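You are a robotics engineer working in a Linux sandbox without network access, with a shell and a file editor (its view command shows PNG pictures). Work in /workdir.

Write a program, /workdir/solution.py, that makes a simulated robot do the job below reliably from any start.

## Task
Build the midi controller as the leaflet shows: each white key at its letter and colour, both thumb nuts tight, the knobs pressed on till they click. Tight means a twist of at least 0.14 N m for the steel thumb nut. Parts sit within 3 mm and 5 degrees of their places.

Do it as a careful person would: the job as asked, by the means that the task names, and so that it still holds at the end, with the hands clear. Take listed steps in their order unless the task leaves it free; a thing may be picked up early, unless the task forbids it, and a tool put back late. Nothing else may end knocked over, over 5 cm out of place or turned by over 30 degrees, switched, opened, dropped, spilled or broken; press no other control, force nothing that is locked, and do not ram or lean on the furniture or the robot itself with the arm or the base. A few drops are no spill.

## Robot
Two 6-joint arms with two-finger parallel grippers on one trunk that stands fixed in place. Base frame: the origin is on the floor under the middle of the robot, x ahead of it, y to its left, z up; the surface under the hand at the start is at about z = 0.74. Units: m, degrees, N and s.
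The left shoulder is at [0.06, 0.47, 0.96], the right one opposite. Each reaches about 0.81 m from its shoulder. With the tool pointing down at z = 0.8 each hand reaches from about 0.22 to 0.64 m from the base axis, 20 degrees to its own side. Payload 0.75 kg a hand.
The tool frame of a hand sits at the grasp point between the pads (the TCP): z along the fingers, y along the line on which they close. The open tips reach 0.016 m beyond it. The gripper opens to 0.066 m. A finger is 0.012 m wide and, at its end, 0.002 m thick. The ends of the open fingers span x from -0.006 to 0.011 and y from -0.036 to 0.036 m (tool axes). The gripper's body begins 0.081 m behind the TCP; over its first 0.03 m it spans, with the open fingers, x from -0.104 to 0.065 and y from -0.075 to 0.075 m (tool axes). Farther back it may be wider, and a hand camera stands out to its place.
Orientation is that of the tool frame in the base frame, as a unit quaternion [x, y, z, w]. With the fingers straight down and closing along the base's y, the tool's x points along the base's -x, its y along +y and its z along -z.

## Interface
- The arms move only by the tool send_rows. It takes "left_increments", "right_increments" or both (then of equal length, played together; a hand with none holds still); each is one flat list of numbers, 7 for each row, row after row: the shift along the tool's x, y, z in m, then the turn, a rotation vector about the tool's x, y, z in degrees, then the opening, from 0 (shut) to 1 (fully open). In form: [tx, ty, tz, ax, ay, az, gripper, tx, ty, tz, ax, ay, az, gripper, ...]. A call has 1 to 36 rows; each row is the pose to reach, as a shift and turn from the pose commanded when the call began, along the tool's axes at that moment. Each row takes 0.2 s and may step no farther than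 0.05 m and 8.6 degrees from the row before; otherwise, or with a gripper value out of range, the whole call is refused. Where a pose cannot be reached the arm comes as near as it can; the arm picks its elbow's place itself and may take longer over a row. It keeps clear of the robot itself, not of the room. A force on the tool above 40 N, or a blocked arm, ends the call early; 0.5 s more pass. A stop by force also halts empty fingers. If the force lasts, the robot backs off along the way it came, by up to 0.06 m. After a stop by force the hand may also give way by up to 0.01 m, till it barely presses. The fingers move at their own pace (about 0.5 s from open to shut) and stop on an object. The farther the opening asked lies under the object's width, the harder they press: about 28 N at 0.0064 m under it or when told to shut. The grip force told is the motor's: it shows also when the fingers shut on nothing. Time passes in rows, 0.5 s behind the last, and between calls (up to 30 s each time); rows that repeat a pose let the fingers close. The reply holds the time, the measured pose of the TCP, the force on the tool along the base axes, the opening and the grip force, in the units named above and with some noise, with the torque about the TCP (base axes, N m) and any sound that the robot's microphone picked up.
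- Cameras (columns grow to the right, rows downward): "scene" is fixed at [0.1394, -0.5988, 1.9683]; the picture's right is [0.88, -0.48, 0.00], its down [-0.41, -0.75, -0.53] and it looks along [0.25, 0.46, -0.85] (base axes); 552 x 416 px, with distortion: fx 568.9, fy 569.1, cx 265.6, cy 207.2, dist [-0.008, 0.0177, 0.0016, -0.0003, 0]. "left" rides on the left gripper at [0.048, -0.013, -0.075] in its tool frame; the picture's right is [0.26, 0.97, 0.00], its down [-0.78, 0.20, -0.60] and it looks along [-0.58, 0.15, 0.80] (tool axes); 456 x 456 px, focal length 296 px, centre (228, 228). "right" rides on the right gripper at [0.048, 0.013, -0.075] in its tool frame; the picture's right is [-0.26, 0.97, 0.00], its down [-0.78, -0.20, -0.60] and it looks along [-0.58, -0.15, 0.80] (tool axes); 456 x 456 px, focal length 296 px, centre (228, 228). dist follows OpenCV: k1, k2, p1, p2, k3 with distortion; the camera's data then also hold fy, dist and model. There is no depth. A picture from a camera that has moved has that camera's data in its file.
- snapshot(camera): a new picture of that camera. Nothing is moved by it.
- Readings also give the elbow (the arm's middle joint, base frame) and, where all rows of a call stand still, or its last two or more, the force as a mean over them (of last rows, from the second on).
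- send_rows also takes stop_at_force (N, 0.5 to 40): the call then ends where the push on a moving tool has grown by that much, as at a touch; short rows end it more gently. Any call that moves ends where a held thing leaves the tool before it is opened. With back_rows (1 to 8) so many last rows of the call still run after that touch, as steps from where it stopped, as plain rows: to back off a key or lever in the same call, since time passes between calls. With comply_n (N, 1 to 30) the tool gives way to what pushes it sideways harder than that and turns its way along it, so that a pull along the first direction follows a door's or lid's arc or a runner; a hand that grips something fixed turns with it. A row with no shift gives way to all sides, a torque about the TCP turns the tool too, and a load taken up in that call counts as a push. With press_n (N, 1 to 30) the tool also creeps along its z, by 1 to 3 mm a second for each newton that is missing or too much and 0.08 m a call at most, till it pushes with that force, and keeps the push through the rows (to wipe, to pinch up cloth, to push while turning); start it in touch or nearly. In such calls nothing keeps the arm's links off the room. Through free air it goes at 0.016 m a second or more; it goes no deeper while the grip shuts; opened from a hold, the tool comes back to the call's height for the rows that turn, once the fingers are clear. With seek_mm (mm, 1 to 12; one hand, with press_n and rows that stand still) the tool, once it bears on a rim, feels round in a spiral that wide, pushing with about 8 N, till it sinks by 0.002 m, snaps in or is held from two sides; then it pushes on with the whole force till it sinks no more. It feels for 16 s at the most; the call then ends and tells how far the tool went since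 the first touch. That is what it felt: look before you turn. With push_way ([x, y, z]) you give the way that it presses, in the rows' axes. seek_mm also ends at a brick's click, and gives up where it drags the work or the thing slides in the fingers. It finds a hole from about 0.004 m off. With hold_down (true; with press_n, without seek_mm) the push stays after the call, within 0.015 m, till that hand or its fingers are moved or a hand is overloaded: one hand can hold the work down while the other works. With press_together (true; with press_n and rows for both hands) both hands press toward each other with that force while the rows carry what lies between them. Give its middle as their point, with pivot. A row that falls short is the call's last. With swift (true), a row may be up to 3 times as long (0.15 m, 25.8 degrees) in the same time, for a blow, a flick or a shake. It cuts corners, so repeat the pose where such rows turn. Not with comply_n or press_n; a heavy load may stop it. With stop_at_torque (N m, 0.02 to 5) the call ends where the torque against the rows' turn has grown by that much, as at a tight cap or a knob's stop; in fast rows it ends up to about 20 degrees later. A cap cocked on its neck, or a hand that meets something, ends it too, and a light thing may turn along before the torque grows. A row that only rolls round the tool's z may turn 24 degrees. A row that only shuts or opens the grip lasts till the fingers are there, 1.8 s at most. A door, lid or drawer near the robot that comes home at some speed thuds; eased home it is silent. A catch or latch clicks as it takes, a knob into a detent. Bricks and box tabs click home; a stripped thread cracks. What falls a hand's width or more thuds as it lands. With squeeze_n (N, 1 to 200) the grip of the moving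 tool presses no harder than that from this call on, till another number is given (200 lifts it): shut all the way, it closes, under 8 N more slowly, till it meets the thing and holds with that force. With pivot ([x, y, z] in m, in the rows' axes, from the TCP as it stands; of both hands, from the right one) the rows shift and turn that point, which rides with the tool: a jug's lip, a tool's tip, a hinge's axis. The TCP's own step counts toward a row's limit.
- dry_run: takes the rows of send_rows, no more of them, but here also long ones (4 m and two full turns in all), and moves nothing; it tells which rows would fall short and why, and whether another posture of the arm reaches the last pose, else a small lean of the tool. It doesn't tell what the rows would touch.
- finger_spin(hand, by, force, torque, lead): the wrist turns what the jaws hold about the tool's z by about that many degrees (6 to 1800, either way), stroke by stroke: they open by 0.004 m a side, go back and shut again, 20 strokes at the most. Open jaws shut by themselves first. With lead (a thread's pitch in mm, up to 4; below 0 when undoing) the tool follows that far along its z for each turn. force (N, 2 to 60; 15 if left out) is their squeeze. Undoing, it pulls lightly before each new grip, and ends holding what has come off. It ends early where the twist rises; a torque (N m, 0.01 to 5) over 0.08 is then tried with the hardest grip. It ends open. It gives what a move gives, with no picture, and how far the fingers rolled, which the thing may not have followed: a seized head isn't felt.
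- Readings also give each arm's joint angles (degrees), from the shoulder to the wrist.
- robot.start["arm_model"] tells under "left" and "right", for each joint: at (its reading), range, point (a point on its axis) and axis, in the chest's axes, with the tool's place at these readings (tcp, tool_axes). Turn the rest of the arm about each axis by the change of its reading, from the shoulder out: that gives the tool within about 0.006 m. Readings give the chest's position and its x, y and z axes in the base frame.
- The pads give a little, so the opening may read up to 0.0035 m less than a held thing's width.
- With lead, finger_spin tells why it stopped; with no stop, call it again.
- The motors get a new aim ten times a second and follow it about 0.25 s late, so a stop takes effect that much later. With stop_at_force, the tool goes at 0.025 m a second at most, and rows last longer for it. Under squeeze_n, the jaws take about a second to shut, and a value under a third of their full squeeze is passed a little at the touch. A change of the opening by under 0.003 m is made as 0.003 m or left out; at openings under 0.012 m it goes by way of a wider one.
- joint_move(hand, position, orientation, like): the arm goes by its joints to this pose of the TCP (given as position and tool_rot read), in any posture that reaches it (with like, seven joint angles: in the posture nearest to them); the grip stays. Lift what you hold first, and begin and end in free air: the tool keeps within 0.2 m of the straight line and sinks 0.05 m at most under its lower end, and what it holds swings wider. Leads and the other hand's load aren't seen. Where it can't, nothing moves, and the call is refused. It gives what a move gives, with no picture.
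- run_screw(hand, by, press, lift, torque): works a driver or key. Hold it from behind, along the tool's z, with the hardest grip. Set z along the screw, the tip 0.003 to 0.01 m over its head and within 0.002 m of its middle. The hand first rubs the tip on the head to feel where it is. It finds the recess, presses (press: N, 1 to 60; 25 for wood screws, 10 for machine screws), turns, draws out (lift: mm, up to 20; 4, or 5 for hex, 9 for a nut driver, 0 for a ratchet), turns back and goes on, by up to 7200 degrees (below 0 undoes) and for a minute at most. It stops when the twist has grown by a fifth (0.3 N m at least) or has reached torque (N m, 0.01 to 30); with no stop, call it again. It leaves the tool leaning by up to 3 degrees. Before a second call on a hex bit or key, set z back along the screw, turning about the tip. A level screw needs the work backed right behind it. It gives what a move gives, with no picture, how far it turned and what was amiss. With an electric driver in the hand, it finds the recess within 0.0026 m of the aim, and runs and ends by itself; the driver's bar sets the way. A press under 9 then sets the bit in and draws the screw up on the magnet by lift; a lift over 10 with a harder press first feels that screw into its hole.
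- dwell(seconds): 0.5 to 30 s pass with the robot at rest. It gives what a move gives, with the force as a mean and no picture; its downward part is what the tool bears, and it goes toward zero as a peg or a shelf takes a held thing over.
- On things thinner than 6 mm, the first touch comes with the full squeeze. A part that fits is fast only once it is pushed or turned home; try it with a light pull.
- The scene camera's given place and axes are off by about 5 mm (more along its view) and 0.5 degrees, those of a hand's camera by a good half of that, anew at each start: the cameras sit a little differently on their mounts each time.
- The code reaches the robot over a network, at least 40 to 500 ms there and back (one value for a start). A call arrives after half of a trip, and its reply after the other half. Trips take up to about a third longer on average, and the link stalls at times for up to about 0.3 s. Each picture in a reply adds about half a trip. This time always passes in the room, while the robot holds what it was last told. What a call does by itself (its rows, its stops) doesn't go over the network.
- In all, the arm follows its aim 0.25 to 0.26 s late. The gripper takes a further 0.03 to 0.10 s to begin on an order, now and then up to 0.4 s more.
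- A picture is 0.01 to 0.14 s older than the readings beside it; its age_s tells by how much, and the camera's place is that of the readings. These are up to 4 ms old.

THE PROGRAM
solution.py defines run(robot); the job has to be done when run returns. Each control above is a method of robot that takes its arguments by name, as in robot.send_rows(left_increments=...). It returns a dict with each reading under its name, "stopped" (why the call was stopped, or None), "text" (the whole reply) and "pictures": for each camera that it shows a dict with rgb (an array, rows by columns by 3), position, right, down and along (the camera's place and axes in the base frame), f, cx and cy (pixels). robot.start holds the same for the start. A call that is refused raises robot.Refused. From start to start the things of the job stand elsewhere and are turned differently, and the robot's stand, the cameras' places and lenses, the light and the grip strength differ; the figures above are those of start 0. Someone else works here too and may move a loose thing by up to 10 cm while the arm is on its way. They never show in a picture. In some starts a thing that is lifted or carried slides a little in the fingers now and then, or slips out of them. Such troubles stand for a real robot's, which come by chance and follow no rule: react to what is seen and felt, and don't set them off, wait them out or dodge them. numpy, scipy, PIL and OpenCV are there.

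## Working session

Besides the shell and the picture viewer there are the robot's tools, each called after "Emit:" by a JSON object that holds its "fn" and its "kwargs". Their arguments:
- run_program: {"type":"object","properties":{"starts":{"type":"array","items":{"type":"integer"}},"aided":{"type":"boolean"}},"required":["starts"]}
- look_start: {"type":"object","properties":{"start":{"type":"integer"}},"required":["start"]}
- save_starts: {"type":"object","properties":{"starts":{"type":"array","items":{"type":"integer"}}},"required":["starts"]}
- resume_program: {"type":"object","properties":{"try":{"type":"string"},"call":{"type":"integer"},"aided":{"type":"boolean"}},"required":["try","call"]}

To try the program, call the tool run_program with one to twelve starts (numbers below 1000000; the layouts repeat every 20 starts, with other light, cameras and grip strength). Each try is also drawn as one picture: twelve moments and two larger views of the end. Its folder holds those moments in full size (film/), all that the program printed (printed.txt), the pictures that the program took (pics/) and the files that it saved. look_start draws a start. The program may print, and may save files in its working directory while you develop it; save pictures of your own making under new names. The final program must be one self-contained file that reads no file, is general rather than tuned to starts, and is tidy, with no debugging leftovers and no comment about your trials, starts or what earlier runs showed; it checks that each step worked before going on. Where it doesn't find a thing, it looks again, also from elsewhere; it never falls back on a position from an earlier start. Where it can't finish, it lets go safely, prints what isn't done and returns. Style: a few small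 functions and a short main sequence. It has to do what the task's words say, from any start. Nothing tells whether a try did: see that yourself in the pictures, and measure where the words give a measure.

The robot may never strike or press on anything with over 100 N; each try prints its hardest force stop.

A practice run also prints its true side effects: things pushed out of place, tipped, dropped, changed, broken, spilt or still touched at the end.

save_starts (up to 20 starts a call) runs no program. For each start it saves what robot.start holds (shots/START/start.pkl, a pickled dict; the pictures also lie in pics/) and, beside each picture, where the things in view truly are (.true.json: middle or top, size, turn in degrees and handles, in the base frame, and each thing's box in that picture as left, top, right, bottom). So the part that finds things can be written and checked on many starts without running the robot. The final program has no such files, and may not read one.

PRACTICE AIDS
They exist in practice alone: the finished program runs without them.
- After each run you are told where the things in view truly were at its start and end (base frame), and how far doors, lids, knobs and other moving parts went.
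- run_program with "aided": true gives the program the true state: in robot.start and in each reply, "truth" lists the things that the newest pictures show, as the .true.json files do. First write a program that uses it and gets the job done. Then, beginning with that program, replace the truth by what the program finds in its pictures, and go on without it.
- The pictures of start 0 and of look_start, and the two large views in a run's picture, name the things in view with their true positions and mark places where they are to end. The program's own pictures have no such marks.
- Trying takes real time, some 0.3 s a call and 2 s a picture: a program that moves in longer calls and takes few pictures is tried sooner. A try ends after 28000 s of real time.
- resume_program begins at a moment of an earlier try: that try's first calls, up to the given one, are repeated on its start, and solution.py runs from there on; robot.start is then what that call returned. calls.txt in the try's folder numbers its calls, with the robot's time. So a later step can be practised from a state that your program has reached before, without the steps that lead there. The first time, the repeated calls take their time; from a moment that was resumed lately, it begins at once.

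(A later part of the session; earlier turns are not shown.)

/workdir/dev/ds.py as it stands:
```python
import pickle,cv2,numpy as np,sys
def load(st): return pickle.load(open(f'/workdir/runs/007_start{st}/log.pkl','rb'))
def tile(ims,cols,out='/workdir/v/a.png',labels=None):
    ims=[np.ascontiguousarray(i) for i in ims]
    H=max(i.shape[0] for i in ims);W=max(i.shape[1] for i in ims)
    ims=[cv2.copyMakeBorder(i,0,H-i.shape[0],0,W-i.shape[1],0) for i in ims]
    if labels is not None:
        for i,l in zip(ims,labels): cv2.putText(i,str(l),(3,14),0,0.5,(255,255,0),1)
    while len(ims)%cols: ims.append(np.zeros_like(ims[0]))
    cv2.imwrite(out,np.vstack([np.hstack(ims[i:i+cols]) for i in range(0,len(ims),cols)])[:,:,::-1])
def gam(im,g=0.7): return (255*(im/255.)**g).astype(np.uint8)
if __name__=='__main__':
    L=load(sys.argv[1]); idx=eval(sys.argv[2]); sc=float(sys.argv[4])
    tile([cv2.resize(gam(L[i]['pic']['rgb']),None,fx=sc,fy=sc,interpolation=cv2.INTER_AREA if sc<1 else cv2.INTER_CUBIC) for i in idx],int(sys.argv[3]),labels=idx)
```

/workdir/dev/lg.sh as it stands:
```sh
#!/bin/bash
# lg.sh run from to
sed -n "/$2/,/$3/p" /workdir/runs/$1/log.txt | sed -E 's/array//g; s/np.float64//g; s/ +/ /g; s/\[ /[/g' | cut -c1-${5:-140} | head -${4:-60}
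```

```bash
cd /workdir; cat src/i_hands.py src/j_fasten.py src/k_job.py
```

```text
# ---------------------------------------------------------------- taking and placing

TIPS = [(2.4, -10, 16.5), (2.4, 10, 16.5)]


def above(tool, height):
    """The tool raised by height, in the plane between its fingers."""
    return tool @ pose(at=height * unit(tool[2, :3] * (1, 0, 1)))


def behind(tool, distance):
    return tool @ shift(z=-distance)


def vantage(goal):
    """A pose from which the camera shows what the fingers would have at goal."""
    return behind(above(goal, 40), 30)


def close_on(arm, goal, width, way=above):
    """Brings the fingers round something of this width at goal and shuts them."""
    arm.grip = width + 7
    arm.follow(arm.line(way(goal, 32)), rest=1)
    arm.glide(way(arm.settle(way(goal, 16), TIPS, 1.2), -16))
    arm.set_grip(0)
    log('  grip', round(arm.opening, 1), gap(goal, arm.tool()))  # DEV
    if abs(arm.opening - width) > 3.6:
        arm.set_grip(width + 7)
        arm.follow(arm.line(way(goal, 32)))
        raise Mishap('the fingers missed')


def pinched(arm, T, tool):
    """Where in the hand a part is that lay at T and was to be gripped by tool: the jaws centre it, but leave the rest."""
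    return PADS @ inv(tool @ PADS @ step(gap(tool @ PADS, inv(T) @ arm.tool() @ PADS) * (1, 0, 1, 0, 1, 0)))


def fetch(bench, arm, part, grip):
    ways = (stance(bench, arm, part, grip.T, grip.width, part.T, rough=rough)[1] for rough in (False, True))
    S = inv(part.T) @ next(way for way in ways if way is not None)
    arm.grip = FULL_OPENING
    arm.travel(vantage(part.T @ S @ grip.T))
    view = arm.look()
    found = see_part(bench, view, part)
    shot(view, [(part.shape, found.T)], 'fetch ' + part.name)  # DEV
    if found.score < 0.33:
        raise Mishap(f'the {part.name} is not where it was')
    part.T = min((levelled(part, found.T) @ spun for spun in part.turns), key=lambda T: norm(gap(part.T, T)[3:]))
    close_on(arm, shift(z=-2 * (part.kind == 'strip')) @ part.T @ S @ grip.T, grip.width)
    arm.take(part, pinched(arm, part.T @ S, grip.T))
    bench.vacate(part)
    arm.rise(35)


def let_go(arm, way=above):
    """Opens the fingers a little and takes them away to where the camera shows the part."""
    tool, arm.held = arm.tool(), None
    arm.set_grip(arm.opening + 5.5)
    arm.glide(way(tool, 20))
    arm.grip = FULL_OPENING
    arm.follow(arm.line(behind(way(tool, 40), 30)), rest=2)


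def set_down(bench, arm, spot):
    part = arm.held
    spot = stance(bench, arm, part, inv(arm.in_hand), arm.width, spot, 6, 0)[1]
    if spot is None:
        raise Mishap(f'the {part.name} cannot be put down as it is held')
    arm.travel(shift(z=35) @ spot @ inv(arm.in_hand))
    see_held(arm.look())
    arm.glide(shift(z=-8.5) @ arm.settle(shift(z=8) @ spot @ inv(arm.in_hand), TIPS, 2.5))
    part.T = spot
    let_go(arm)
    view = arm.look()
    found = see_part(bench, view, part)
    shot(view, [(part.shape, found.T)], 'down ' + part.name)  # DEV
    if found.score < 0.45:
        raise Mishap(f'the {part.name} is not where it was put')
    part.T = levelled(part, found.T)


def hand_over(bench, giver):
    """Passes the held part to the other hand, which takes it by its top."""
    part, taker = giver.held, bench.partner(giver)
    plan = meeting(bench, giver, part, inv(giver.in_hand), giver.width)
    if plan is None:
        raise Mishap(f'the {part.name} cannot be passed on as it is held')
    T, tool, width = plan
    giver.travel(T @ inv(giver.in_hand), MAT_Z + 70)
    T = see_held(giver.look())
    taker.grip = width + 25
    taker.travel(behind(T @ tool, 55), MAT_Z + 70)
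    view, hand = taker.look(), [(hand_shape(round(giver.width)), giver.tool())]
    found = max((fit([view], part.shape, T @ shift(x, y), T, (4, 4, 3, 2, 2, 2), hand) for x in (0, -5, 5) for y in (0, -4, 4)), key=lambda f: f.share)
    log('  handover', round(found.share, 2), int(found.count), gap(T, found.T))  # DEV
    shot(view, [(part.shape, found.T)], 'hand ' + part.name)  # DEV
    if found.share < 0.4:
        raise Mishap(f'the {part.name} is not held as it seemed')
    close_on(taker, found.T @ tool, width, behind)
    taker.take(part, pinched(taker, found.T, tool))
    let_go(giver, behind)
    giver.park()


def way_in(bench, arm, part):
    """The part's poses in the case's frame from just over its pins down to where it is let go."""
    end = stance(bench, arm, part, inv(arm.in_hand), arm.width, bench.case @ part.seat, part.drop + 3, 0)[1]
    if end is None:
        raise Mishap(f'the {part.name} cannot be put in as it is held')
    end = inv(bench.case) @ end
    seat = shift(z=part.seat[2, 3] - end[2, 3]) @ end
    end = shift(z=max(end[2, 3] - seat[2, 3] + (part.kind == 'white'), part.proud - 1)) @ seat
    if part.kind != 'strip':
        return [shift(z=part.entry + z) @ seat for z in (2.5, -2.5)] + [end]
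    low = min((-1, 1), key=lambda s: stretch(arm.side, bench.case @ seat @ turn('y', 12 * s) @ inv(arm.in_hand)))
    ways = [[seat @ shift(0.5 * s * (tilt > 5), 0, z + 94 * np.sin(np.radians(tilt))) @ turn('y', tilt * s)
             for tilt, z in ((12, 16), (12, 3), (9, 2), (6, 2), (3, 2))] + [end] for s in (low, -low)]
    return next((way for way in ways if bench.clear(hand_shape(round(arm.width)), bench.case @ way[1] @ inv(arm.in_hand), part)), ways[0])


def line_up(bench, arm, part, offset):
    """Brings the held part over its seat, going by pictures. Returns its way in and the aim that has it at the way's start."""
    over = bench.case @ way_in(bench, arm, part)[0] @ inv(arm.in_hand)
    arm.travel(behind(over, 35) if part.round else shift(z=22) @ over, MAT_Z + 75)
    for again in (False,) if part.round else (False, True):
        view = arm.look()
        see_held(view)
        if not see_case(bench, [view], part):
            shot(view, [bench.others(part)[0], (part.shape, view.tool @ arm.in_hand)], 'LOST ' + part.name)  # DEV
            locate_case(bench, arm, part)
            return None, None
        if part.round:
            see_pin(bench, view, part)
        way = [bench.case @ shift(*offset) @ T for T in way_in(bench, arm, part)]
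        holes = apply(arm.in_hand, part.holes)
        miss = apply(view.tool, holes) - apply(way[0], part.holes)
        log('  miss', miss.ravel())  # DEV
        shot(view, [bench.others(part)[0], (part.shape, view.tool @ arm.in_hand)] + ([(PINS[part.kind], bench.case @ part.seat @ shift(z=part.entry))] if part.round else []), 'hover ' + part.name)  # DEV
        if not again or norm(miss * (1, 1, 0.3)).max() > 0.7:
            aim = arm.settle(way[0] @ inv(arm.in_hand), holes, 0.55)
    return way, aim


def lower_in(arm, part, way, aim):
    """Lowers the held part along its way and trims its place. Returns how far it stays above the way's end."""
    def miss():
        return apply(arm.tool() @ arm.in_hand, part.holes) - apply(T, part.holes)
    trim = aim @ arm.in_hand @ inv(way[0])
    for T in way[1:]:
        aim = pose(at=apply(trim, way[0][:3, 3]) - way[0][:3, 3]) @ pose(trim[:3, :3] @ T[:3, :3], T[:3, 3]) @ inv(arm.in_hand)
        arm.glide(aim)
        log('  sink', miss().ravel(), arm.force)  # DEV
    view = arm.look()
    see_held(view)
    log('  end', miss().ravel(), 'drop', T[2, 3] - MAT_Z - part.seat[2, 3])  # DEV
    shot(view, [(part.shape, view.tool @ arm.in_hand)], 'end ' + part.name)  # DEV
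    for _ in range(0 if part.round else 3):
        if miss()[:, 2].max() < 7 and abs(miss()[-1, :2]).max() > 0.8:
            aim = shift(*-0.7 * miss()[-1, :2]) @ aim
            arm.glide(aim)
            log('  trim', miss().ravel(), arm.force)  # DEV
    return miss()[:, 2].max()


def install(bench, arm):
    part = arm.held
    for attempt, offset in enumerate([(0, 0), (0, 0), *circle(0, 0, 1.2, 6)[[3, 0, 2, 5, 4, 1]]][:8 if part.round else 4]):
        way, aim = line_up(bench, arm, part, offset)
        if way and lower_in(arm, part, way, aim) < (9 if attempt and part.kind == 'black' else 4.5 - part.proud / 5):
            break
        arm.rise(15)
    else:
        raise Mishap(f'the {part.name} does not go down')
    part.T = arm.tool() @ arm.in_hand
    let_go(arm)
    inspect(bench, arm, part)


# ---------------------------------------------------------------- nuts and knobs

# The wrist's friction reads as 0.09 N m, so this reading means a twist well over the 0.14 N m that are asked for.
TIGHT = 0.26


def best_stroke(bench, nut):
    """The arm and the longest run of tool poses, in the nut's seat, that turn it clockwise."""
    seat, runs = bench.case @ nut.seat, []
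    for arm, pitch, flip in itertools.product(bench.arms, range(0, 46, 5), (0, 1)):
        grip, run = Grip((pitch / 14, 0, 6), 20, pitch, flip).T, []
        for yaw in np.arange(360, -360, -7.5):
            tool = turn('z', yaw) @ grip
            q = arm.joints(seat @ tool)
            fine = arm.reaches(seat @ tool, 11) and abs(q[3]) < 60 and q[4] > 20 and abs(q[5]) < 160
            if run and abs(q[5] - arm.joints(seat @ run[-1])[5]) > 90:
                run = []
            run = run + [tool] if fine and bench.clear(hand_shape(31), seat @ tool, nut) else []
            runs.append((min(len(run), 25) - pitch / 7, arm, run[-25:]))
    _, arm, run = max(runs, key=lambda run: run[0])
    if len(run) < 5:
        raise Stuck(f'the {nut.name} is out of reach')
    return arm, run


def turn_once(arm, stroke):
    """Grips the nut, turns it through the stroke or till it resists, and goes back. Returns the last twist in N m and two views."""
    arm.glide(stroke[0])
    arm.set_grip(0)
    log('  turn', round(arm.opening, 1), end=' ')  # DEV
    for k in range(1, len(stroke), 3):
        arm.follow([arm.joints(tool) for tool in stroke[k:k + 3]])
        twist = arm.reply[arm.side + '_moment'][2]
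        log(twist, end=' ')  # DEV
        if twist > TIGHT:
            break
    log(round(arm.opening, 1), gap(stroke[min(k + 2, len(stroke) - 1)] @ PADS, arm.tool() @ PADS)[:3])  # DEV
    arm.set_grip(31)
    return twist, views_along(arm, stroke[k::-1])


def views_along(arm, tools):
    """Pictures from where the hand is and from the last of these poses."""
    first = arm.look()
    arm.follow([arm.joints(tool) for tool in tools], rest=2)
    return [first, arm.look()]


def standing(bench, views, part):
    """Sees where a nut or knob stands. Returns its height over its seat."""
    see_case(bench, views, part)
    seat = bench.case @ part.seat
    starts = [seat @ shift(z=z) for z in (0, 3, 6)] + [part.T]
    found = max((fit(views, part.shape, T, seat, (1.5, 1.5, 8, 0.5, 0.5, 9), bench.others(part), (5, 3, 2)) for T in starts), key=lambda found: found.share)
    log('  stands', round(found.share, 2), gap(seat, found.T)[:3])  # DEV
    if found.share < 0.35:
        raise Mishap(f'the {part.name} is not to be seen in its place')
    part.T = pose(seat[:3, :3], found.T[:3, 3])
    return gap(seat, found.T)[2]


def tighten(bench, nut):
    """Turns the nut down till it has resisted two strokes in a row."""
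    arm, stroke = best_stroke(bench, nut)
    log('STROKE', arm.side, len(stroke), stroke[0][:3, 2], 't', arm.reply['clock'])  # DEV
    over = [shift(z=25) @ bench.case @ nut.seat @ tool for tool in stroke[:14]]
    arm.grip = 45
    bench.use(arm).travel(over[-1])
    twists, height = [0], standing(bench, views_along(arm, over[::-1]), nut)
    arm.grip = 31
    arm.follow(arm.line(shift(z=-height) @ nut.T @ stroke[0], 8))
    while not nut.fast and len(twists) * len(stroke) < 600:
        twist, views = turn_once(arm, [shift(z=-height) @ nut.T @ tool for tool in stroke])
        twists.append(twist)
        height = standing(bench, views, nut)
        nut.fast = height < 2 and min(twists[-2:]) > TIGHT
    shot(views[-1], [bench.others(nut)[0], (nut.shape, nut.T)], 'tight ' + nut.name)  # DEV
    arm.rise(40)
    print(f'{nut.name}: twist {max(twists):.2f} N m')


def press(bench, knob):
    """Grips the knob where it stands and presses harder and harder till it clicks."""
    seat = bench.case @ knob.seat
    options = holds(bench, knob, seat)
    arm, grip = min(options, key=lambda hold: options[hold] + 4 * hold[1].T[2, 2])
    tool = inv(seat) @ stance(bench, arm, knob, grip.T, grip.width, seat)[1] @ grip.T
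    arm.grip = FULL_OPENING
    bench.use(arm).travel(vantage(seat @ tool))
    height = standing(bench, [arm.look()], knob)
    close_on(arm, shift(z=2 - height) @ knob.T @ tool, grip.width)
    goal = arm.tool()
    for force in np.arange(1, 12, 1.5):
        arm.push(goal, force)
        log('  press', force, (arm.tool() @ PADS - goal @ PADS)[:3, 3], arm.force, arm.q - arm.joints(goal))  # DEV
        home = any(sound in arm.reply['text'] for sound in ('snap', 'click')) or norm(arm.force) > 29
        if home or arm.tool()[2, 3] < goal[2, 3] - 8:
            break
    arm.push(arm.tool(), 0)
    let_go(arm)
    view = arm.look()
    knob.fast = standing(bench, [view], knob) < 4 and home
    shot(view, [bench.others(knob)[0], (knob.shape, knob.T)], 'pressed ' + knob.name)  # DEV


# ---------------------------------------------------------------- the job


def recover(bench, part):
    """After a mishap: frees the hands and finds the part again, unless it is still held."""
    for arm in bench.arms:
        if arm.held and arm.empty():
            arm.held.T, arm.held = arm.tool() @ arm.in_hand, None
        if not arm.held and arm.grip == 0 and arm.opening > 3:
            arm.set_grip(arm.opening + 9)
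        if not arm.parked:
            arm.rise(30)
    if not any(arm.held for arm in bench.arms):
        find(bench, part)


def carry(bench, part, move):
    arm, grip, goal = move
    log('MOVE', part.name, arm.side, np.array(grip.tips), grip.pitch, grip.flip, goal if isinstance(goal, str) else (goal[:3, 3], round(heading(goal))), 't', arm.reply['clock'])  # DEV
    part.shun(grip, 1)  # a grip that fails is not the first choice next time
    fetch(bench, bench.use(arm), part, grip)
    if not isinstance(goal, str):
        set_down(bench, arm, goal)
    elif goal == 'seat':
        install(bench, arm)
    else:
        hand_over(bench, arm)
    part.shun(grip, -1)


def next_move(bench, part):
    """Plans the part's next move, with a fresh look at the table if it has to be put down there."""
    move = plan_move(bench, part)
    if move is None or not isinstance(move[2], str):
        target = bench.case[:3, 3] - (150, 0, 0) if move is None else move[2][:3, 3]
        bench.map(look_down(bench.nearest_arm(target) if move is None else bench.use(move[0]), target))
        move = plan_move(bench, part)
    if move is None:
        raise Mishap(f'there is no way to bring the {part.name} to its place')
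    return move


def put_away(bench, arm):
    """Puts the held part on the nearest free spot: upright if it is held so, else as it can lie."""
    part, held = arm.held, Grip((0, 0, 0), arm.width, 0, 0)
    held.T = inv(arm.in_hand)
    for rest in (np.eye(4), turn('y', 90), turn('x', 180)) if part.round else (turn('x', angle) for angle in (0, 90, -90, 180)):
        move = stopover(bench, part, [{(arm, held): 0}], lambda at: norm(at - arm.tool()[:3, 3]) / 100, rest)
        if move:
            return set_down(bench, bench.use(arm), move[2])
    raise Stuck(f'there is no room to put the {part.name} down')


def advance(bench, part):
    """One move on the part's way from where it is to being fast in its seat."""
    if part.seated:
        (tighten if part.kind == 'nut' else press)(bench, part)
    else:
        carry(bench, part, next_move(bench, part))


def persist(bench, part, action, done):
    """Repeats an action on the part till it is done, getting over mishaps."""
    upset, searches = False, 0
    for _ in range(24):
        holder = next((arm for arm in bench.arms if arm.held), None)
        try:
            if upset:
                upset = False
                recover(bench, part)
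            elif holder:
                put_away(bench, holder)
            elif done():
                return
            elif part.T is not None:
                action(bench, part)
            elif searches < 2:
                searches += 1
                survey(bench)
                upset = part.T is None
            else:
                raise Stuck(f'the {part.name} is not to be found')
        except Mishap as mishap:
            print(f'{part.name}: {mishap}')
            log('MISHAP', mishap)  # DEV
            upset = True
    raise Stuck(f'the {part.name} would not go in')


def clear_away(bench, part, case):
    move = plan_aside(bench, part, case) or next_move(bench, part)
    if str(move[2]) == 'seat':
        raise Stuck(f'there is no room for the {part.name}')
    carry(bench, part, move)


def pull(bench, target):
    """Draws the case by its front bar to target."""
    def cost(arm, pitch, tool):
        return abs(pitch) / 30 + strain(stretch(arm.side, inv(arm.base) @ bench.case @ tool)) + abs(arm.joints(bench.case @ tool)[5]) / 200
    grips = [(arm, pitch, BAR @ Grip((0, 0, 0), 12.5, pitch, flip).T) for arm in bench.arms for pitch in range(-30, 31, 6) for flip in (0, 1)]
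    arm, _, tool = min(grips, key=lambda grip: cost(*grip))
    bench.use(arm).travel(vantage(bench.case @ tool))
    if not see_case(bench, [arm.look()]):
        raise Mishap('the case is not where it was')
    aim = bench.case @ tool
    close_on(arm, aim, 12.5)
    for _ in range(10):
        miss = (target @ tool - arm.tool())[:2, 3]
        if norm(miss) < 3:
            break
        aim = shift(*miss * min(0.8, 11 / norm(miss))) @ aim
        arm.glide(aim)
        log('  pull', gap(target @ tool, arm.tool()), arm.force)  # DEV
    arm.glide(arm.tool())
    bench.case = arm.tool() @ inv(tool)
    let_go(arm)
    remember(bench, arm)
    log('  drawn', gap(bench.home, bench.case))  # DEV


def precarious(bench, part):
    """Whether the part leans or lies on its side close to the table's edge, where it may slide or roll off."""
    round_it = apply(part.T, part.middle)[:2] + circle(0, 0, 45)
    return part.T[2, 2] < 0.98 and (bench.ground[tuple(cells(round_it).T)] == 0).sum() > 2


def prepare(bench):
    """Puts parts aside that lie badly, then draws the case a little toward the robot, so that the hands reach its back."""
    def placed_well(part):
        return part.T is None or not (precarious(bench, part) or far > 8 and CASE.touches(part.shape, inv(target) @ part.T, 16))
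    far = np.mean([(inv(arm.base) @ bench.home)[0, 3] for arm in bench.arms]) - 480
    target = bench.home @ shift(-np.clip(far, 0, 36))
    remember(bench, bench.use(bench.arms[1]))
    for part in bench.parts:
        persist(bench, part, functools.partial(clear_away, case=target), functools.partial(placed_well, part))
    if far > 8:
        persist(bench, bench.parts[0], lambda *_: pull(bench, target), lambda: gap(target, bench.case)[0] < 8)
```

```bash
cd /workdir; cat dev/devtools.py; cat dev/m7.py; cat dev/m5.py; ls runs | tail -30; cat dev/sh.py; cat dev/lib.py
```

```text
import pickle,time,base64,zlib
np.set_printoptions(suppress=True,precision=2,linewidth=170)
def pack(v): return dict(rgb=v.rgb.astype(np.uint8),camera=v.camera,covered=np.packbits(v.covered),q=v.q,tool=v.tool,side=v.arm.side,mat=v.arm.mat_colour,mount=v.arm.mount)
def save(name,x): pickle.dump(x,open(name+'.pkl','wb'))
SHOTS=[]
def shot(view,items,tag=''):
    im=cv2.resize((255*(view.rgb/255)**0.7).astype(np.uint8),None,fx=1.5,fy=1.5,interpolation=cv2.INTER_CUBIC)
    for k,(shape,T) in enumerate(items):
        rows=view.edges(shape,T,[o for o in items if o[0] is not shape])
        if len(rows):
            for p in (view.project(rows,T)[0]+0.5)*1.5-0.5: cv2.circle(im,tuple((p*16).round().astype(int)),10,[(0,255,255),(255,255,0),(255,0,255),(0,255,0)][k%4],-1,cv2.LINE_AA,4)
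    cv2.putText(im,tag,(5,20),0,0.6,(255,255,0),2);SHOTS.append(tag);save('v%03d'%len(SHOTS),pack(view)|dict(rgb=cv2.imencode('.png',view.rgb.astype(np.uint8))[1],items=[T for _,T in items],tag=tag,opening=view.arm.opening,in_hand=view.arm.in_hand,truth=view.arm.robot.truth));log('  shot',len(SHOTS),tag);cv2.imwrite('s%03d.jpg'%len(SHOTS),im[...,::-1],[1,88])
LOGF=open('log.txt','w') if __name__!='__main__' else None
def log(*a,**k): print(*a,file=LOGF,flush=True,**k)

class Counted:
    """Counts calls; keeps truth."""
    def __init__(s,robot,n=0,start=None): s.robot,s.n,s.start,s.Refused,s.truth,s.last,s.clock=robot,n,start or robot.start,robot.Refused,None,None,0
    def __getattr__(s,name):
        def f(**k):
            s.n+=1;r=getattr(s.robot,name)(**k);s.last=name;s.clock=r.get('clock')
            extra=[l for l in r['text'].split('\n') if not l.startswith(('left_','right_','clock','chest')) and name!='snapshot' and 'joints allow' not in l and 'stops so far' not in l]
            if extra: log('  SAID',s.n,extra)
            if name=='snapshot': s.truth=r.get('truth')
            return r
        return f
ARMKEYS='camera_bias base mount zero calibrated mat_colour grip gripped in_hand width parked commanded planned synced q opening force'.split()
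def state_of(b):
    return dict(n=b.robot.n,before=b.before and (pack(b.before[0])|dict(rgb=cv2.imencode('.png',b.before[0].rgb.astype(np.uint8))[1]),b.before[1]),case=b.case,home=b.home,ground=b.ground,bare=b.bare,parts=[{k:v for k,v in vars(p).items() if k in('T','seated','fast')} for p in b.parts],
           arms=[{k:getattr(a,k) for k in ARMKEYS}|dict(held=a.held and b.parts.index(a.held),reply={k:v for k,v in a.reply.items() if k not in('pictures','truth','arm_model')}) for a in b.arms])
def checkpoint(b,tag):
    save('ck_'+tag.replace(' ','_').replace('#','s'),state_of(b));save('trace',TRACE);log('CHECKPOINT',tag,b.robot.n,'cpu',round(time.process_time()))
def dev_bench(robot):
    if 'STATES' not in globals() or robot.start['clock']<1: return Bench(Counted(robot))
    STATE=min(STATES,key=lambda S:abs(max(a['reply']['clock'] for a in S['arms'])-robot.start['clock'])+sum(norm(np.array(max((a['reply'] for a in S['arms']),key=lambda r:r['clock'])[s+'_joint angles'])-robot.start[s+'_joint angles']) for s in SIGN))
    st=dict(robot.start);st['pictures']={s:dict(right=[1,0,0],down=[0,1,0],along=[0,0,1],position=[0,0,0]) for s in SIGN};st['stopped']=None
    b=Bench(Counted(robot,STATE['n'],st))
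    for k in('case','home','ground','bare'): setattr(b,k,STATE[k])
    if STATE.get('before'):
        d,c=STATE['before'];v=View(cv2.imdecode(d['rgb'],1),d['camera'],np.unpackbits(d['covered'])[:456*456].reshape(456,456)>0);v.tool=d['tool'];v.arm=b.arms[d['side']=='right'];b.before=v,c
    for p,d in zip(b.parts,STATE['parts']): vars(p).update(d)
    for a,d in zip(b.arms,STATE['arms']): vars(a).update(d);a.held=None if d['held'] is None else b.parts[d['held']]
    return b
TRACE=[]
def trace(a,kind,q):
    r=a.reply;s=a.side
    TRACE.append(dict(kind=kind,side=s,n=getattr(a.robot,'n',0),call=getattr(a.robot,'last',None),t=getattr(a.robot,'clock',0),q=q,aim=inverse(s,a.commanded) if hasattr(a,'commanded') else q,planned=getattr(a,'planned',q),F=a.force,M=r[s+'_moment'],w=a.opening,g=r[s+'_gripper_force']))
def said(a): return [l for l in a.reply['text'].split('\n') if not l.startswith(('left_','right_','clock','chest'))]
SIG={(0.3344, 0.1139, 0.9953): 0, (0.3335, 0.1171, 1.0508): 1, (0.2883, 0.015, 1.0469): 2, (0.2776, 0.0818, 1.0841): 3, (0.342, 0.0878, 1.0338): 4, (0.3756, 0.1818, 1.0033): 5, (0.3418, 0.0884, 1.0255): 6, (0.35, 0.0401, 0.9662): 7, (0.3459, 0.0703, 1.0095): 8, (0.3408, 0.0925, 1.0078): 9, (0.3715, 0.1916, 1.0103): 10, (0.3274, 0.1335, 1.0185): 11, (0.3791, 0.1758, 0.9992): 12, (0.2857, 0.042, 1.0352): 13, (0.3362, 0.1101, 1.0368): 14, (0.3455, 0.0722, 1.023): 15, (0.28, 0.0715, 1.0535): 16, (0.3472, 0.0633, 0.9918): 17, (0.3449, 0.0767, 1.0289): 18, (0.3511, 0.0257, 0.9658): 19}
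def which(robot): return SIG[min(SIG,key=lambda s:norm(np.array(s)-robot.start["left_position"]))]
import traceback
class Over(BaseException): pass
def run(robot):
    b=dev_bench(robot);st=which(robot);log('start',st);rng=np.random.default_rng(st)
    P={p.name:p for p in b.parts};W=b.parts[1:9];K=b.parts[9:14];R=b.parts[15:]
    group={9:1,10:1,11:1,16:1,12:2,18:2,8:2,14:2,17:3,0:3,19:4,5:4}.get(st,1)
    due={};plain=fetch
    def dropping(bench,arm,part,grip):
        if b.robot.n>1080: raise Over
        plain(bench,arm,part,grip)
        if due.get(part) and grip.upright:
            phase=due[part].pop(0);here=arm.tool();seat=bench.case@part.seat
            over=shift(z=part.entry+24)@seat@inv(arm.in_hand)
            if phase=='up': arm.travel(arm.raised(here,MAT_Z+rng.uniform(45,85)))
            elif phase!='lift':
                if not arm.reaches(over,3) or part.round: 
                    T=stance(bench,arm,part,inv(arm.in_hand),arm.width,seat,14,0)[1]
                    over=here if T is None else shift(z=part.entry+24)@T@inv(arm.in_hand)
                a,c=arm.joints(arm.raised(here,MAT_Z+85)),arm.joints(arm.raised(over,MAT_Z+85))
                u={'way':rng.uniform(0.1,0.45),'case':rng.uniform(0.7,0.95),'hover':1}[phase]
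                arm.travel(over if phase=='hover' else arm.raised(arm.tool(a+(c-a)*u),MAT_Z+85))
            log('DROP',part.name,phase,(arm.tool()@arm.in_hand)[:3,3],b.robot.n);print('DROP',part.name,phase)
            arm.set_grip(arm.opening+6);arm.set_grip(0)
            raise Mishap('injected')
    globals()['fetch']=dropping
    def job(p,done=None):
        n=b.robot.n
        try:
            persist(b,p,advance,done or (lambda:p.seated));print('  ok',p.name,b.robot.n-n)
        except Exception as e:
            print('  FAILED',p.name,repr(e)[:200]);log(traceback.format_exc())
            for a in b.arms:
                if a.held:
                    a.held=None;a.set_grip(66)
        checkpoint(b,p.name)
    try:
        survey(b);checkpoint(b,'survey');prepare(b);checkpoint(b,'drawn')
        if group==1:
            ph=['case','up','hover','case','way','case','lift','case','hover']
            for k,p in enumerate(b.parts[:9]): due[p]=[ph[(k+st)%9]]
            for p in b.parts: job(p)
        if group==2:
            for k,p in enumerate([K[4],R[1],K[0],R[3],K[1],R[0],K[2],R[2],K[3]]):
                due[p]=[['up','way','lift'][(k+st)%3]]
                job(p,lambda:p.seated or p.T is not None and not due[p] and p.T[2,2]>0.97)
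        if group==3:
            for k,p in enumerate(K): due[p]=[['case','hover'][(k+st)%2]]
            for p in b.parts: job(p)
        if group==4:
            for k,p in enumerate(b.parts[14:]): due[p]=[['up','hover'],['case'],['hover'],['hover'],['case']][k]
            for p in b.parts[14:]: job(p)
    except Over: print('over')
    except Exception as e: print(traceback.format_exc()[-600:]);log(traceback.format_exc())
    checkpoint(b,'end')
def run(robot):
    b=dev_bench(robot);st=which(robot);log('start',st)
    for p in b.parts:
        if p.round and 'STATES' in globals() and not p.seated: p.fast=False
    try:
        if b.home is None:
            b.survey();checkpoint(b,'survey')
            draw_case(b);checkpoint(b,'drawn')
        for p in b.parts[globals().get('FIRST',0):]:
            if not (p.seated and p.fast):
                persist(b,p,advance,lambda:p.seated);checkpoint(b,p.name)
            if not p.fast:
                persist(b,p,advance,lambda:p.fast);checkpoint(b,p.name+' fast')
    except Exception as e:
        import traceback;print(traceback.format_exc()[-500:]);log(traceback.format_exc())
    checkpoint(b,'end')
    print(sum(p.seated and p.fast for p in b.parts),'of 19',b.robot.n)
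    if not any(a.held for a in b.arms):
        for a in b.arms: a.park()
024_start2
024_start3
024_start5
024_start7
025_start3
026_start3
027_start20
027_start21
027_start22
027_start23
027_start24
027_start25
027_start26
027_start27
027_start28
027_start33
027_start35
027_start38
028_start0
028_start10
028_start11
028_start12
028_start14
028_start16
028_start17
028_start18
028_start19
028_start5
028_start8
028_start9
import sys,glob,cv2,numpy as np
# sh.py run [indices] [scale]
d=glob.glob(f'/workdir/runs/{sys.argv[1]}*')[0];fs=sorted(glob.glob(d+'/s[0-9]*.jpg'))
if len(sys.argv)>2 and sys.argv[2]!='-': fs=[d+'/s%03d.jpg'%i for i in eval(sys.argv[2])]
n=len(fs);c=1 if n==1 else 2 if n<=4 else 3 if n<=9 else 4;sz=min(684,1500//c)
ims=[cv2.resize(cv2.imread(f),(sz,sz),interpolation=cv2.INTER_AREA) for f in fs]
while len(ims)%c: ims.append(np.zeros_like(ims[0]))
cv2.imwrite('/workdir/v/a.png',np.vstack([np.hstack(ims[i:i+c]) for i in range(0,len(ims),c)]))
import glob,pickle,sys,os,time
for _f in sorted(glob.glob('/workdir/src/*.py')):
    if os.path.basename(_f)<os.environ.get('UPTO','z'): exec(compile(open(_f).read(),_f,'exec'))
from ds import load,tile,gam
np.set_printoptions(suppress=True,precision=2,linewidth=170)
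def given(p): return pose(Rotation.from_matrix(np.array([p['right'],p['down'],p['along']]).T).as_matrix(),np.array(p['position'])*1000)
def nominal_mount(side):
    s={'left':-1,'right':1}[side]
    return shift(48.2,12.75*s,-74.6)@turn('z',-90+14.85*s)@turn('x',36.68)@turn('z',180)
def draw(view,items,sc=2,others=(),mask=False):
    im=cv2.resize(gam(view.rgb.astype(np.uint8)),None,fx=sc,fy=sc,interpolation=cv2.INTER_CUBIC)
    if mask:
        m=cv2.resize(view.covered.astype(np.uint8),None,fx=sc,fy=sc); cv2.drawContours(im,cv2.findContours(m,cv2.RETR_LIST,cv2.CHAIN_APPROX_NONE)[0],-1,(255,0,255),1)
    for k,(shape,T) in enumerate(items):
        rows=view.edges(shape,T,others)
        if not len(rows): continue
        uv,n,_=view.project(rows,T)
        for p in (uv+0.5)*sc-0.5: cv2.circle(im,tuple((p*16).round().astype(int)),12,[(0,255,255),(255,255,0),(255,0,255),(0,255,0)][k%4],-1,cv2.LINE_AA,4)
    return im
def bundle(make,P,free,obs,iters=3,prior=3.0,bloom=True,verbose=True,reaches=(4,2)):
    """obs: list of dict(view,T,others,spread[,prior]); refines geometry P[free] with per-view poses eliminated."""
    P=dict(P);P0=dict(P)
    for it in range(iters):
        S=make(P);Sd=[]
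        for k in free:
            Q=dict(P);Q[k]+=1e-3;Sd.append(make(Q))
        n=len(free)+1;H=np.zeros((n,n));g=np.zeros(n);E=[];sh=[]
        for o in obs:
            v=o['view'];sp=o.get('spread',[10,10,10,3,3,3]);f=fit(v,S,o['T'],o.get('prior',o['T']),sp,o.get('others',()),reaches=reaches);o['T']=f.T;o['fit']=f
            if not f.count: continue
            eye=apply(inv(f.T),v.camera[:3,3]);allr=S.outline(eye)
            rows,found,normal,w=f.found
            idx=np.array([np.argmin(norm(allr[:,:6]-r[:6])) for r in rows])
            uv,nn,m=v.project(allr[idx],f.T);e=((found-uv)*normal).sum(1);J=np.einsum('ni,nij->nj',normal,m)
            G=np.zeros((len(e),n))
            for j,sd in enumerate(Sd):
                a=sd.outline(eye)
                if len(a)==len(allr): G[:,j]=((v.project(a[idx],f.T)[0]-uv)*normal).sum(1)/1e-3
            if bloom:
                c=v.colours(np.stack([found+1.5*normal,found-1.5*normal],1)).mean(2);G[:,-1]=(c[:,1]-c[:,0])/(c.sum(1)+20)*2
            A=np.linalg.inv(J.T@(J*w[:,None])+np.diag(1/np.array(sp,float)**2));B=J.T@(G*w[:,None])
            H+=G.T@(G*w[:,None])-B.T@A@B;g+=G.T@(w*e)-B.T@A@(J.T@(w*e)-gap(o.get('prior',f.T),f.T)/np.array(sp,float)**2);E.append(np.sqrt((w*e*e).sum()/w.sum()));sh.append(f.share)
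        H+=np.eye(n)/prior**2;g[:-1]-=np.array([P[k]-P0[k] for k in free])/prior**2
        d=np.linalg.solve(H,g)
        for k,x in zip(free,d): P[k]+=x
    sd=np.sqrt(np.diag(np.linalg.inv(H)))
    if verbose: print('rms',np.mean(E).round(3),'share',np.mean(sh).round(3),'bloom',d[-1].round(2),' '.join(f'{k}={P[k]:.2f}'+(f'({s:.1f})' if s>0.1 else '') for k,s in zip(free,sd)))
    return P
_L={}
def dsview(st,i,margin=4):
    if 'cal' not in _L: _L['cal']=pickle.load(open('/workdir/dev/cal.pkl','rb'))
    if st not in _L: _L[st]=load(st)
    c=_L['cal'][st,i];e=_L[st][i]
    v=View(e['pic']['rgb'],c['cam'],finger_mask(c['mount'],e['read'][e['side']+'_gripper_width']*1000,margin));v.cal=c;v.truth=e['truth'];return v
def plan_view(v,T,xr,yr,res,grid=10):
    """picture of plane z=0 of T; x to the right, y up"""
    X,Y=np.meshgrid(np.arange(xr[0],xr[1],res),np.arange(yr[1],yr[0],-res))
    uv=pixel(apply(inv(v.camera)@T,np.dstack([X,Y,0*X]))).astype(np.float32)
    im=gam(np.clip(cv2.remap(v.rgb,uv,None,cv2.INTER_CUBIC),0,255))
    for x in np.arange(np.ceil(xr[0]/grid)*grid,xr[1],grid):
        u=int((x-xr[0])/res);im[-5:,u]=(0,255,255);cv2.putText(im,'%d'%x,(u-8,im.shape[0]-7),0,0.3,(0,255,255))
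    for y in np.arange(np.ceil(yr[0]/grid)*grid,yr[1],grid):
        u=min(int((yr[1]-y)/res),len(im)-1);im[u,:5]=(0,255,255);cv2.putText(im,'%d'%y,(6,u+3),0,0.3,(0,255,255))
    return im
class _A: pass
def unpack(d):
    if d['rgb'].ndim<3: d=d|dict(rgb=cv2.imdecode(d['rgb'],1))
    v=View(d['rgb'],d['camera'],np.unpackbits(d['covered'])[:456*456].reshape(456,456)>0);v.q=d['q'];v.tool=d['tool'];v.arm=_A();v.arm.mat_colour=d['mat'];v.arm.side=d['side'];v.arm.mount=d['mount'];return v
PAL=dict(mat=(90,120,90),grey=(20,20,20),wood=(200,170,110),cheek=(130,70,40),felt=(230,0,0),blue=(60,110,220),orange=(255,140,0),green=(0,220,0),white=(255,255,255))
def planpic(m):
    im=np.full(m['mat'].shape+(3,),(70,0,70),np.uint8)
    for k,c in PAL.items(): im[m[k]]=c
    return np.ascontiguousarray(im[::-1,::-1])
def log(*a,**k): pass
def shot(*a): pass
def save(*a): pass
def trace(*a): pass
class FR:
    def __init__(s): s.start=pickle.load(open('/workdir/shots/0/start.pkl','rb'))
def bench_from(run,tag):
    D=pickle.load(open(glob.glob(f'/workdir/runs/{run}')[0]+f'/ck_{tag}.pkl','rb'));b=Bench(FR())
    for k in('case','home','ground','bare'): setattr(b,k,D[k])
    for p,d in zip(b.parts,D['parts']): vars(p).update(d)
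    for a,d in zip(b.arms,D['arms']): vars(a).update(d);a.held=None if d['held'] is None else b.parts[d['held']]
    b.part={p.name:p for p in b.parts};return b
def pic_view(b,run,name,opening=66):
    import json
    f=glob.glob(f'/workdir/runs/{run}')[0]+'/pics/'+name;j=json.load(open(f+'.json'));a=b.arms['right' in name]
    q=inverse(a.side,pose(at=-a.camera_bias)@camera_pose(j)@inv(a.nominal_mount))
    v=View(cv2.imread(f+'.png')[...,::-1],a.tool(q)@a.mount,finger_mask(a.mount,opening,6));v.q,v.tool,v.arm=q,a.tool(q),a;return v
def rectify(v,T,z,x0,x1,y0,y1,s=6):
    X,Y=np.meshgrid(np.arange(x0,x1,1/s),np.arange(y1,y0,-1/s));uv=pixel(apply(inv(v.camera)@T,np.dstack([X,Y,X*0+z]))).astype(np.float32)
    im=cv2.remap(v.rgb,uv,None,cv2.INTER_CUBIC);return (255*(np.clip(im,0,255)/255)**0.6).astype(np.uint8)
def ld(run,i):
    d=pickle.load(open(glob.glob(f'/workdir/runs/{run}')[0]+'/v%03d.pkl'%i,'rb'));v=unpack(d);v.arm.in_hand=d['in_hand'];v.arm.opening=d['opening'];return d,v
```

```bash
cd /workdir; ls runs/028_start9 | head -80; grep -nE "MOVE|DROP|MISHAP|find|closer" runs/028_start9/log.txt | sed -E 's/array//g; s/np.float64//g; s/ +/ /g; s/\[ /[/g' | cut -c1-190 | head -80
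```

```text
calls.txt
ck_C_key.pkl
ck_D_key.pkl
ck_contact_strip.pkl
ck_drawn.pkl
ck_end.pkl
ck_survey.pkl
film
film.png
find132.pkl
find199.pkl
find231.pkl
find288.pkl
find612.pkl
find637.pkl
find664.pkl
log.txt
pics
printed.txt
s001.jpg
s002.jpg
s003.jpg
s004.jpg
s005.jpg
s006.jpg
s007.jpg
s008.jpg
s009.jpg
s010.jpg
s011.jpg
s012.jpg
s013.jpg
s014.jpg
s015.jpg
s016.jpg
s017.jpg
s018.jpg
s019.jpg
s020.jpg
s021.jpg
s022.jpg
s023.jpg
s024.jpg
s025.jpg
s026.jpg
s027.jpg
s028.jpg
s029.jpg
s030.jpg
s031.jpg
s032.jpg
s033.jpg
s034.jpg
s035.jpg
s036.jpg
s037.jpg
s038.jpg
s039.jpg
s040.jpg
s041.jpg
s042.jpg
s043.jpg
s044.jpg
s045.jpg
s046.jpg
s047.jpg
s048.jpg
s049.jpg
s050.jpg
s051.jpg
s052.jpg
s053.jpg
s054.jpg
s055.jpg
s056.jpg
s057.jpg
s058.jpg
s059.jpg
s060.jpg
s061.jpg
50:MOVE contact strip right [0. 0. 1.3] -18 1 seat t 230.1
55:DROP contact strip case [445.25 -77.88 851.11] 123
56:MISHAP injected
59:find contact strip [(0.0, None), ((0.71), ([444., -77., 783.])), ((0.0), ([448., -21., 762.]))] 3
62:closer contact strip False 0.72 [444.15 -76.97 783.76] [-0. 0.12 0.99]
63: shot 2 closer contact strip
64: shot 3 closer contact strip
65:MOVE contact strip right [20. 0. 1.3] -12 1 seat t 279.8
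94:MOVE C key left [-35. 0. 9.5] 0 1 seat t 95.9
99:DROP C key up [486.56 247.66 817.16] 183
100:MISHAP injected
103:find C key [((0.99), ([487., 240., 749.])), ((0.99), ([487., 240., 749.])), ((0.0), ([460., 63., 770.]))] 1
104:closer C key False 0.94 [487.18 239.93 749.01] [0. 0. 1.]
105: shot 11 closer C key
106: shot 12 closer C key
107:MOVE C key left [-48. 0. 9.5] 0 1 seat t 388.9
112:MISHAP the fingers missed
115:find C key [((0.98), ([502., 267., 749.])), ((0.0), ([488., 244., 757.])), ((0.0), ([460., 63., 771.]))] 1
116:closer C key False 0.95 [501.93 266.92 749.11] [0. -0. 1.]
117: shot 14 closer C key
118: shot 15 closer C key
119:MOVE C key left [-12. 4.7 9.5] 6 1 seat t 453.8
144:MOVE D key left [-12. 0. 9.5] 12 1 seat t 497.9
149:DROP D key hover [459.91 41.79 807.76] 278
150:MISHAP injected
153:find D key [((0.42), ([634., -6., 739.])), ((0.73), ([458., 36., 787.])), ((0.04), ([463., 39., 777.]))] 3
156:closer D key False 0.89 [458.14 36.54 787.01] [0.19 -0.98 -0.08]
157: shot 23 closer D key
158: shot 24 closer D key
159:MOVE D key left [-41.94 -7.5 -2.95] 0 0 hand t 551.0
167:MISHAP the D key is not held as it seemed
172:MOVE D key left [0. -7.5 -3.33] 0 1 hand t 607.2
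182:MISHAP the fingers missed
187:MOVE D key left [41.94 -7.5 -3.33] 0 1 hand t 675.1
197:MISHAP the fingers missed
202:MOVE D key left [-41.94 -7.5 -2.95] 20 1 hand t 737.5
212:MISHAP the fingers missed
217:MOVE D key left [0. -7.5 -3.33] -20 0 hand t 808.6
227:MISHAP the fingers missed
232:MOVE D key left [41.94 -7.5 -3.33] -20 0 hand t 890.5
242:MISHAP the fingers missed
247:MOVE D key left [0. -7.5 -3.33] 0 1 hand t 961.1
257:MISHAP the fingers missed
262:MOVE D key left [41.94 -7.5 -3.33] 0 1 hand t 1033.1
272:MISHAP the fingers missed
282:MOVE E key left [-35. 0. 9.5] 12 1 seat t 1070.3
287:DROP E key case [466.69 26.43 834.52] 602
288:MISHAP injected
291:find E key [((0.63), ([359., 2., 781.])), ((0.96), ([467., 29., 781.])), ((0.23), ([465., 16., 772.]))] 3
294:closer E key False 0.96 [466.67 28.69 780.95] [-0.12 -0.3 0.95]
295: shot 49 closer E key
296: shot 50 closer E key
297:MOVE E key left [-48. 0. 9.5] 18 1 seat t 1136.2
302:MISHAP the fingers missed
305:find E key [((0.57), ([362., -1., 788.])), ((0.96), ([467., 29., 782.])), ((0.07), ([465., 17., 772.]))] 3
308:closer E key False 0.96 [467.1 29.23 781.36] [-0.12 -0.31 0.94]
309: shot 52 closer E key
310: shot 53 closer E key
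311:MOVE E key left [-60. 0. 9.5] 18 1 seat t 1189.5
316:MISHAP the fingers missed
319:find E key [((0.63), ([361., -1., 784.])), ((0.97), ([461., 10., 779.])), ((0.07), ([465., 16., 765.]))] 3
322:closer E key False 0.97 [461.33 10.25 778.94] [-0.21 -0.32 0.92]
323: shot 55 closer E key
324: shot 56 closer E key
325:MOVE E key left [-12. -4.7 9.5] 24 1 seat t 1241.8
387:MISHAP the E key does not go down
392:MOVE E key left [15. -4.7 9.5] 18 1 seat t 1322.8
457:MISHAP the E key does not go down
462:MOVE E key left [-35. 0. 9.5] 0 0 seat t 1405.8
526:MISHAP the E key does not go down
531:MOVE E key left [-35. 0. 9.5] 12 1 seat t 1487.4
596:MISHAP the E key does not go down
601:MOVE E key left [-48. 0. 9.5] 12 1 seat t 1574.8
663:MISHAP the E key does not go down
668:MOVE E key left [-12. -4.7 9.5] 18 1 seat t 1632.5
```

```bash
cd /workdir; dev/lg.sh 028_start9 "MOVE C key left .-48" "MOVE C key left .-12" 20 170; dev/lg.sh 028_start9 "DROP D key" "MOVE D key left .-41.94 -7.5  *-2.95. 20" 60 170;  python3 dev/sh.py 028_start9 "[13,23,24,25,26,27,28,29,30]"
```

```text
MOVE C key left [-48. 0. 9.5] 0 1 seat t 388.9
 part C key 0.99 0.99 92 [-0.05 -0.03 -0.06 0.14 -0.29 -0.02]
 shot 13 fetch C key
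settle 1 [0.7 -0.48 0.54 0.68 -0.48 0.57]
 grip 0.0 [-0.25 1.81 0.57 -0.17 0.42 0.16]
MISHAP the fingers missed
 case 0.89 621 (([0.02, -0.04, -0.02, -0. , -0.01, 0. ]), (-0.0))
 seat C key 0.0 0.09 11 [-0.18 0.07 2.9 -0.17 0.09 1.86]
find C key [((0.98), ([502., 267., 749.])), ((0.0), ([488., 244., 757.])), ((0.0), ([460., 63., 771.]))] 1
closer C key False 0.95 [501.93 266.92 749.11] [0. -0. 1.]
 shot 14 closer C key
 shot 15 closer C key
MOVE C key left [-12. 4.7 9.5] 6 1 seat t 453.8
DROP D key hover [459.91 41.79 807.76] 278
MISHAP injected
 case 0.89 645 (([0.01, -0. , -0.01, 0.04, 0.04, 0.01]), (0.1))
 seat D key 0.04 0.15 14 [0.41 -0.18 9.54 0.43 -0.19 7.98]
find D key [((0.42), ([634., -6., 739.])), ((0.73), ([458., 36., 787.])), ((0.04), ([463., 39., 777.]))] 3
 case 0.91 998 (([0.01, 0.11, -0.05, -0.1 , -0.03, -0.02]), (0.0))
 seat D key 0.17 0.17 46 [-0.11 -1.09 7.94 0. -0.88 3.65]
closer D key False 0.89 [458.14 36.54 787.01] [0.19 -0.98 -0.08]
 shot 23 closer D key
 shot 24 closer D key
MOVE D key left [-41.94 -7.5 -2.95] 0 0 hand t 551.0
 part D key 0.99 0.99 176 [0.28 0.57 0.45 2.42 -0.55 -0.48]
 shot 25 fetch D key
settle 1 [0.63 0.32 1.33 0.63 0.32 1.22]
 grip 14.2 [-1.15 1.01 1.88 0.11 -0.33 -0.45]
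 held 0.35 21 [0. 0. 0. 0. 0. 0.] w 13.9
 handover 0.35 46 [-2.54 -2.08 -0.47 0.17 -0.01 -0.89]
 shot 26 hand D key
MISHAP the D key is not held as it seemed
 held 0.43 26 [-0.31 -0.42 0.97 0.1 -0.91 -0.19] w 13.9
settle 2 [-1.32 -2.18 4.78 -1.45 -2.18 4.86]
 part D key 0.96 0.96 179 [0.91 0.41 -2.13 1.29 2.51 -1.41]
 shot 27 down D key
MOVE D key left [0. -7.5 -3.33] 0 1 hand t 607.2
 part D key 0.97 0.97 82 [0.27 -1.06 -0.44 0.09 0.09 -1.26]
 shot 28 fetch D key
settle 0 [0.09 0.71 0.04 -0.04 0.7 -0.01]
 grip 14.4 [0.17 1.03 1.25 -0. 0.04 -0.27]
 held 0.73 39 [-2.86 0.44 3.28 0.14 -1.58 0.12] w 14.4
 handover 0.96 159 [1.05 3.15 -0.43 -0.21 0.41 1.15]
 shot 29 hand D key
settle 0 [-0.45 -0.78 -1.47 -0.48 -0.67 -1.58]
 grip 0.0 [-1.08 -1.82 -1.02 0.39 0.03 0.03]
MISHAP the fingers missed
 held 0.85 45 [0.59 0.09 -1.01 -0.04 -0.78 0.32] w 14.4
settle 0 [-0.03 0.35 -0.14 -0.01 0.35 -0.17]
 part D key 0.98 0.98 80 [3.02 -1.37 0.21 0.12 0.13 -3. ]
 shot 30 down D key
MOVE D key left [41.94 -7.5 -3.33] 0 1 hand t 675.1
 part D key 0.93 0.93 93 [3.86 0.01 0.15 -0.79 -0.31 -3.2 ]
 shot 31 fetch D key
settle 0 [0.11 0.55 0.04 0.06 0.55 0.1 ]
 grip 14.2 [-0.18 0.77 0.97 -0.21 0.21 -0.13]
 held 0.76 47 [0.39 0.28 -1.81 0.05 1.33 -0.01] w 14.2
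 handover 0.81 117 [-5.05 0.63 0.15 0.09 0.19 2.11]
 shot 32 hand D key
settle 0 [-0.58 -0.35 -1.73 -0.72 -0.29 -1.8 ]
 grip 0.0 [-1.93 0.34 -1.8 0.25 -0.05 -0.06]
MISHAP the fingers missed
 held 0.75 48 [-1.14 -0.28 -4.75 -0.14 3.09 0.79] w 14.2
settle 0 [-1.25 1.24 -0.85 -1.31 1.24 -0.76]
 part D key 0.94 0.94 106 [-2.25 -1.24 1.17 -0.44 0.89 -2.77]
 shot 33 down D key
MOVE D key left [-41.94 -7.5 -2.95] 20 1 hand t 737.5
 part D key 0.97 0.97 58 [-0.09 -1.18 0.37 0.1 -0.02 0.29]
 shot 34 fetch D key
settle 1 [1.09 -0.01 0.34 1.15 -0.01 0.21]
 grip 14.2 [-1.44 0.36 0.94 0.29 -0.19 -0.09]
 held 0.69 21 [0.02 -0.18 -0.54 0.04 -1.8 -0.13] w 14.2
 handover 0.93 160 [-1.32 2.34 0.18 -0.22 0.37 1.84]
```

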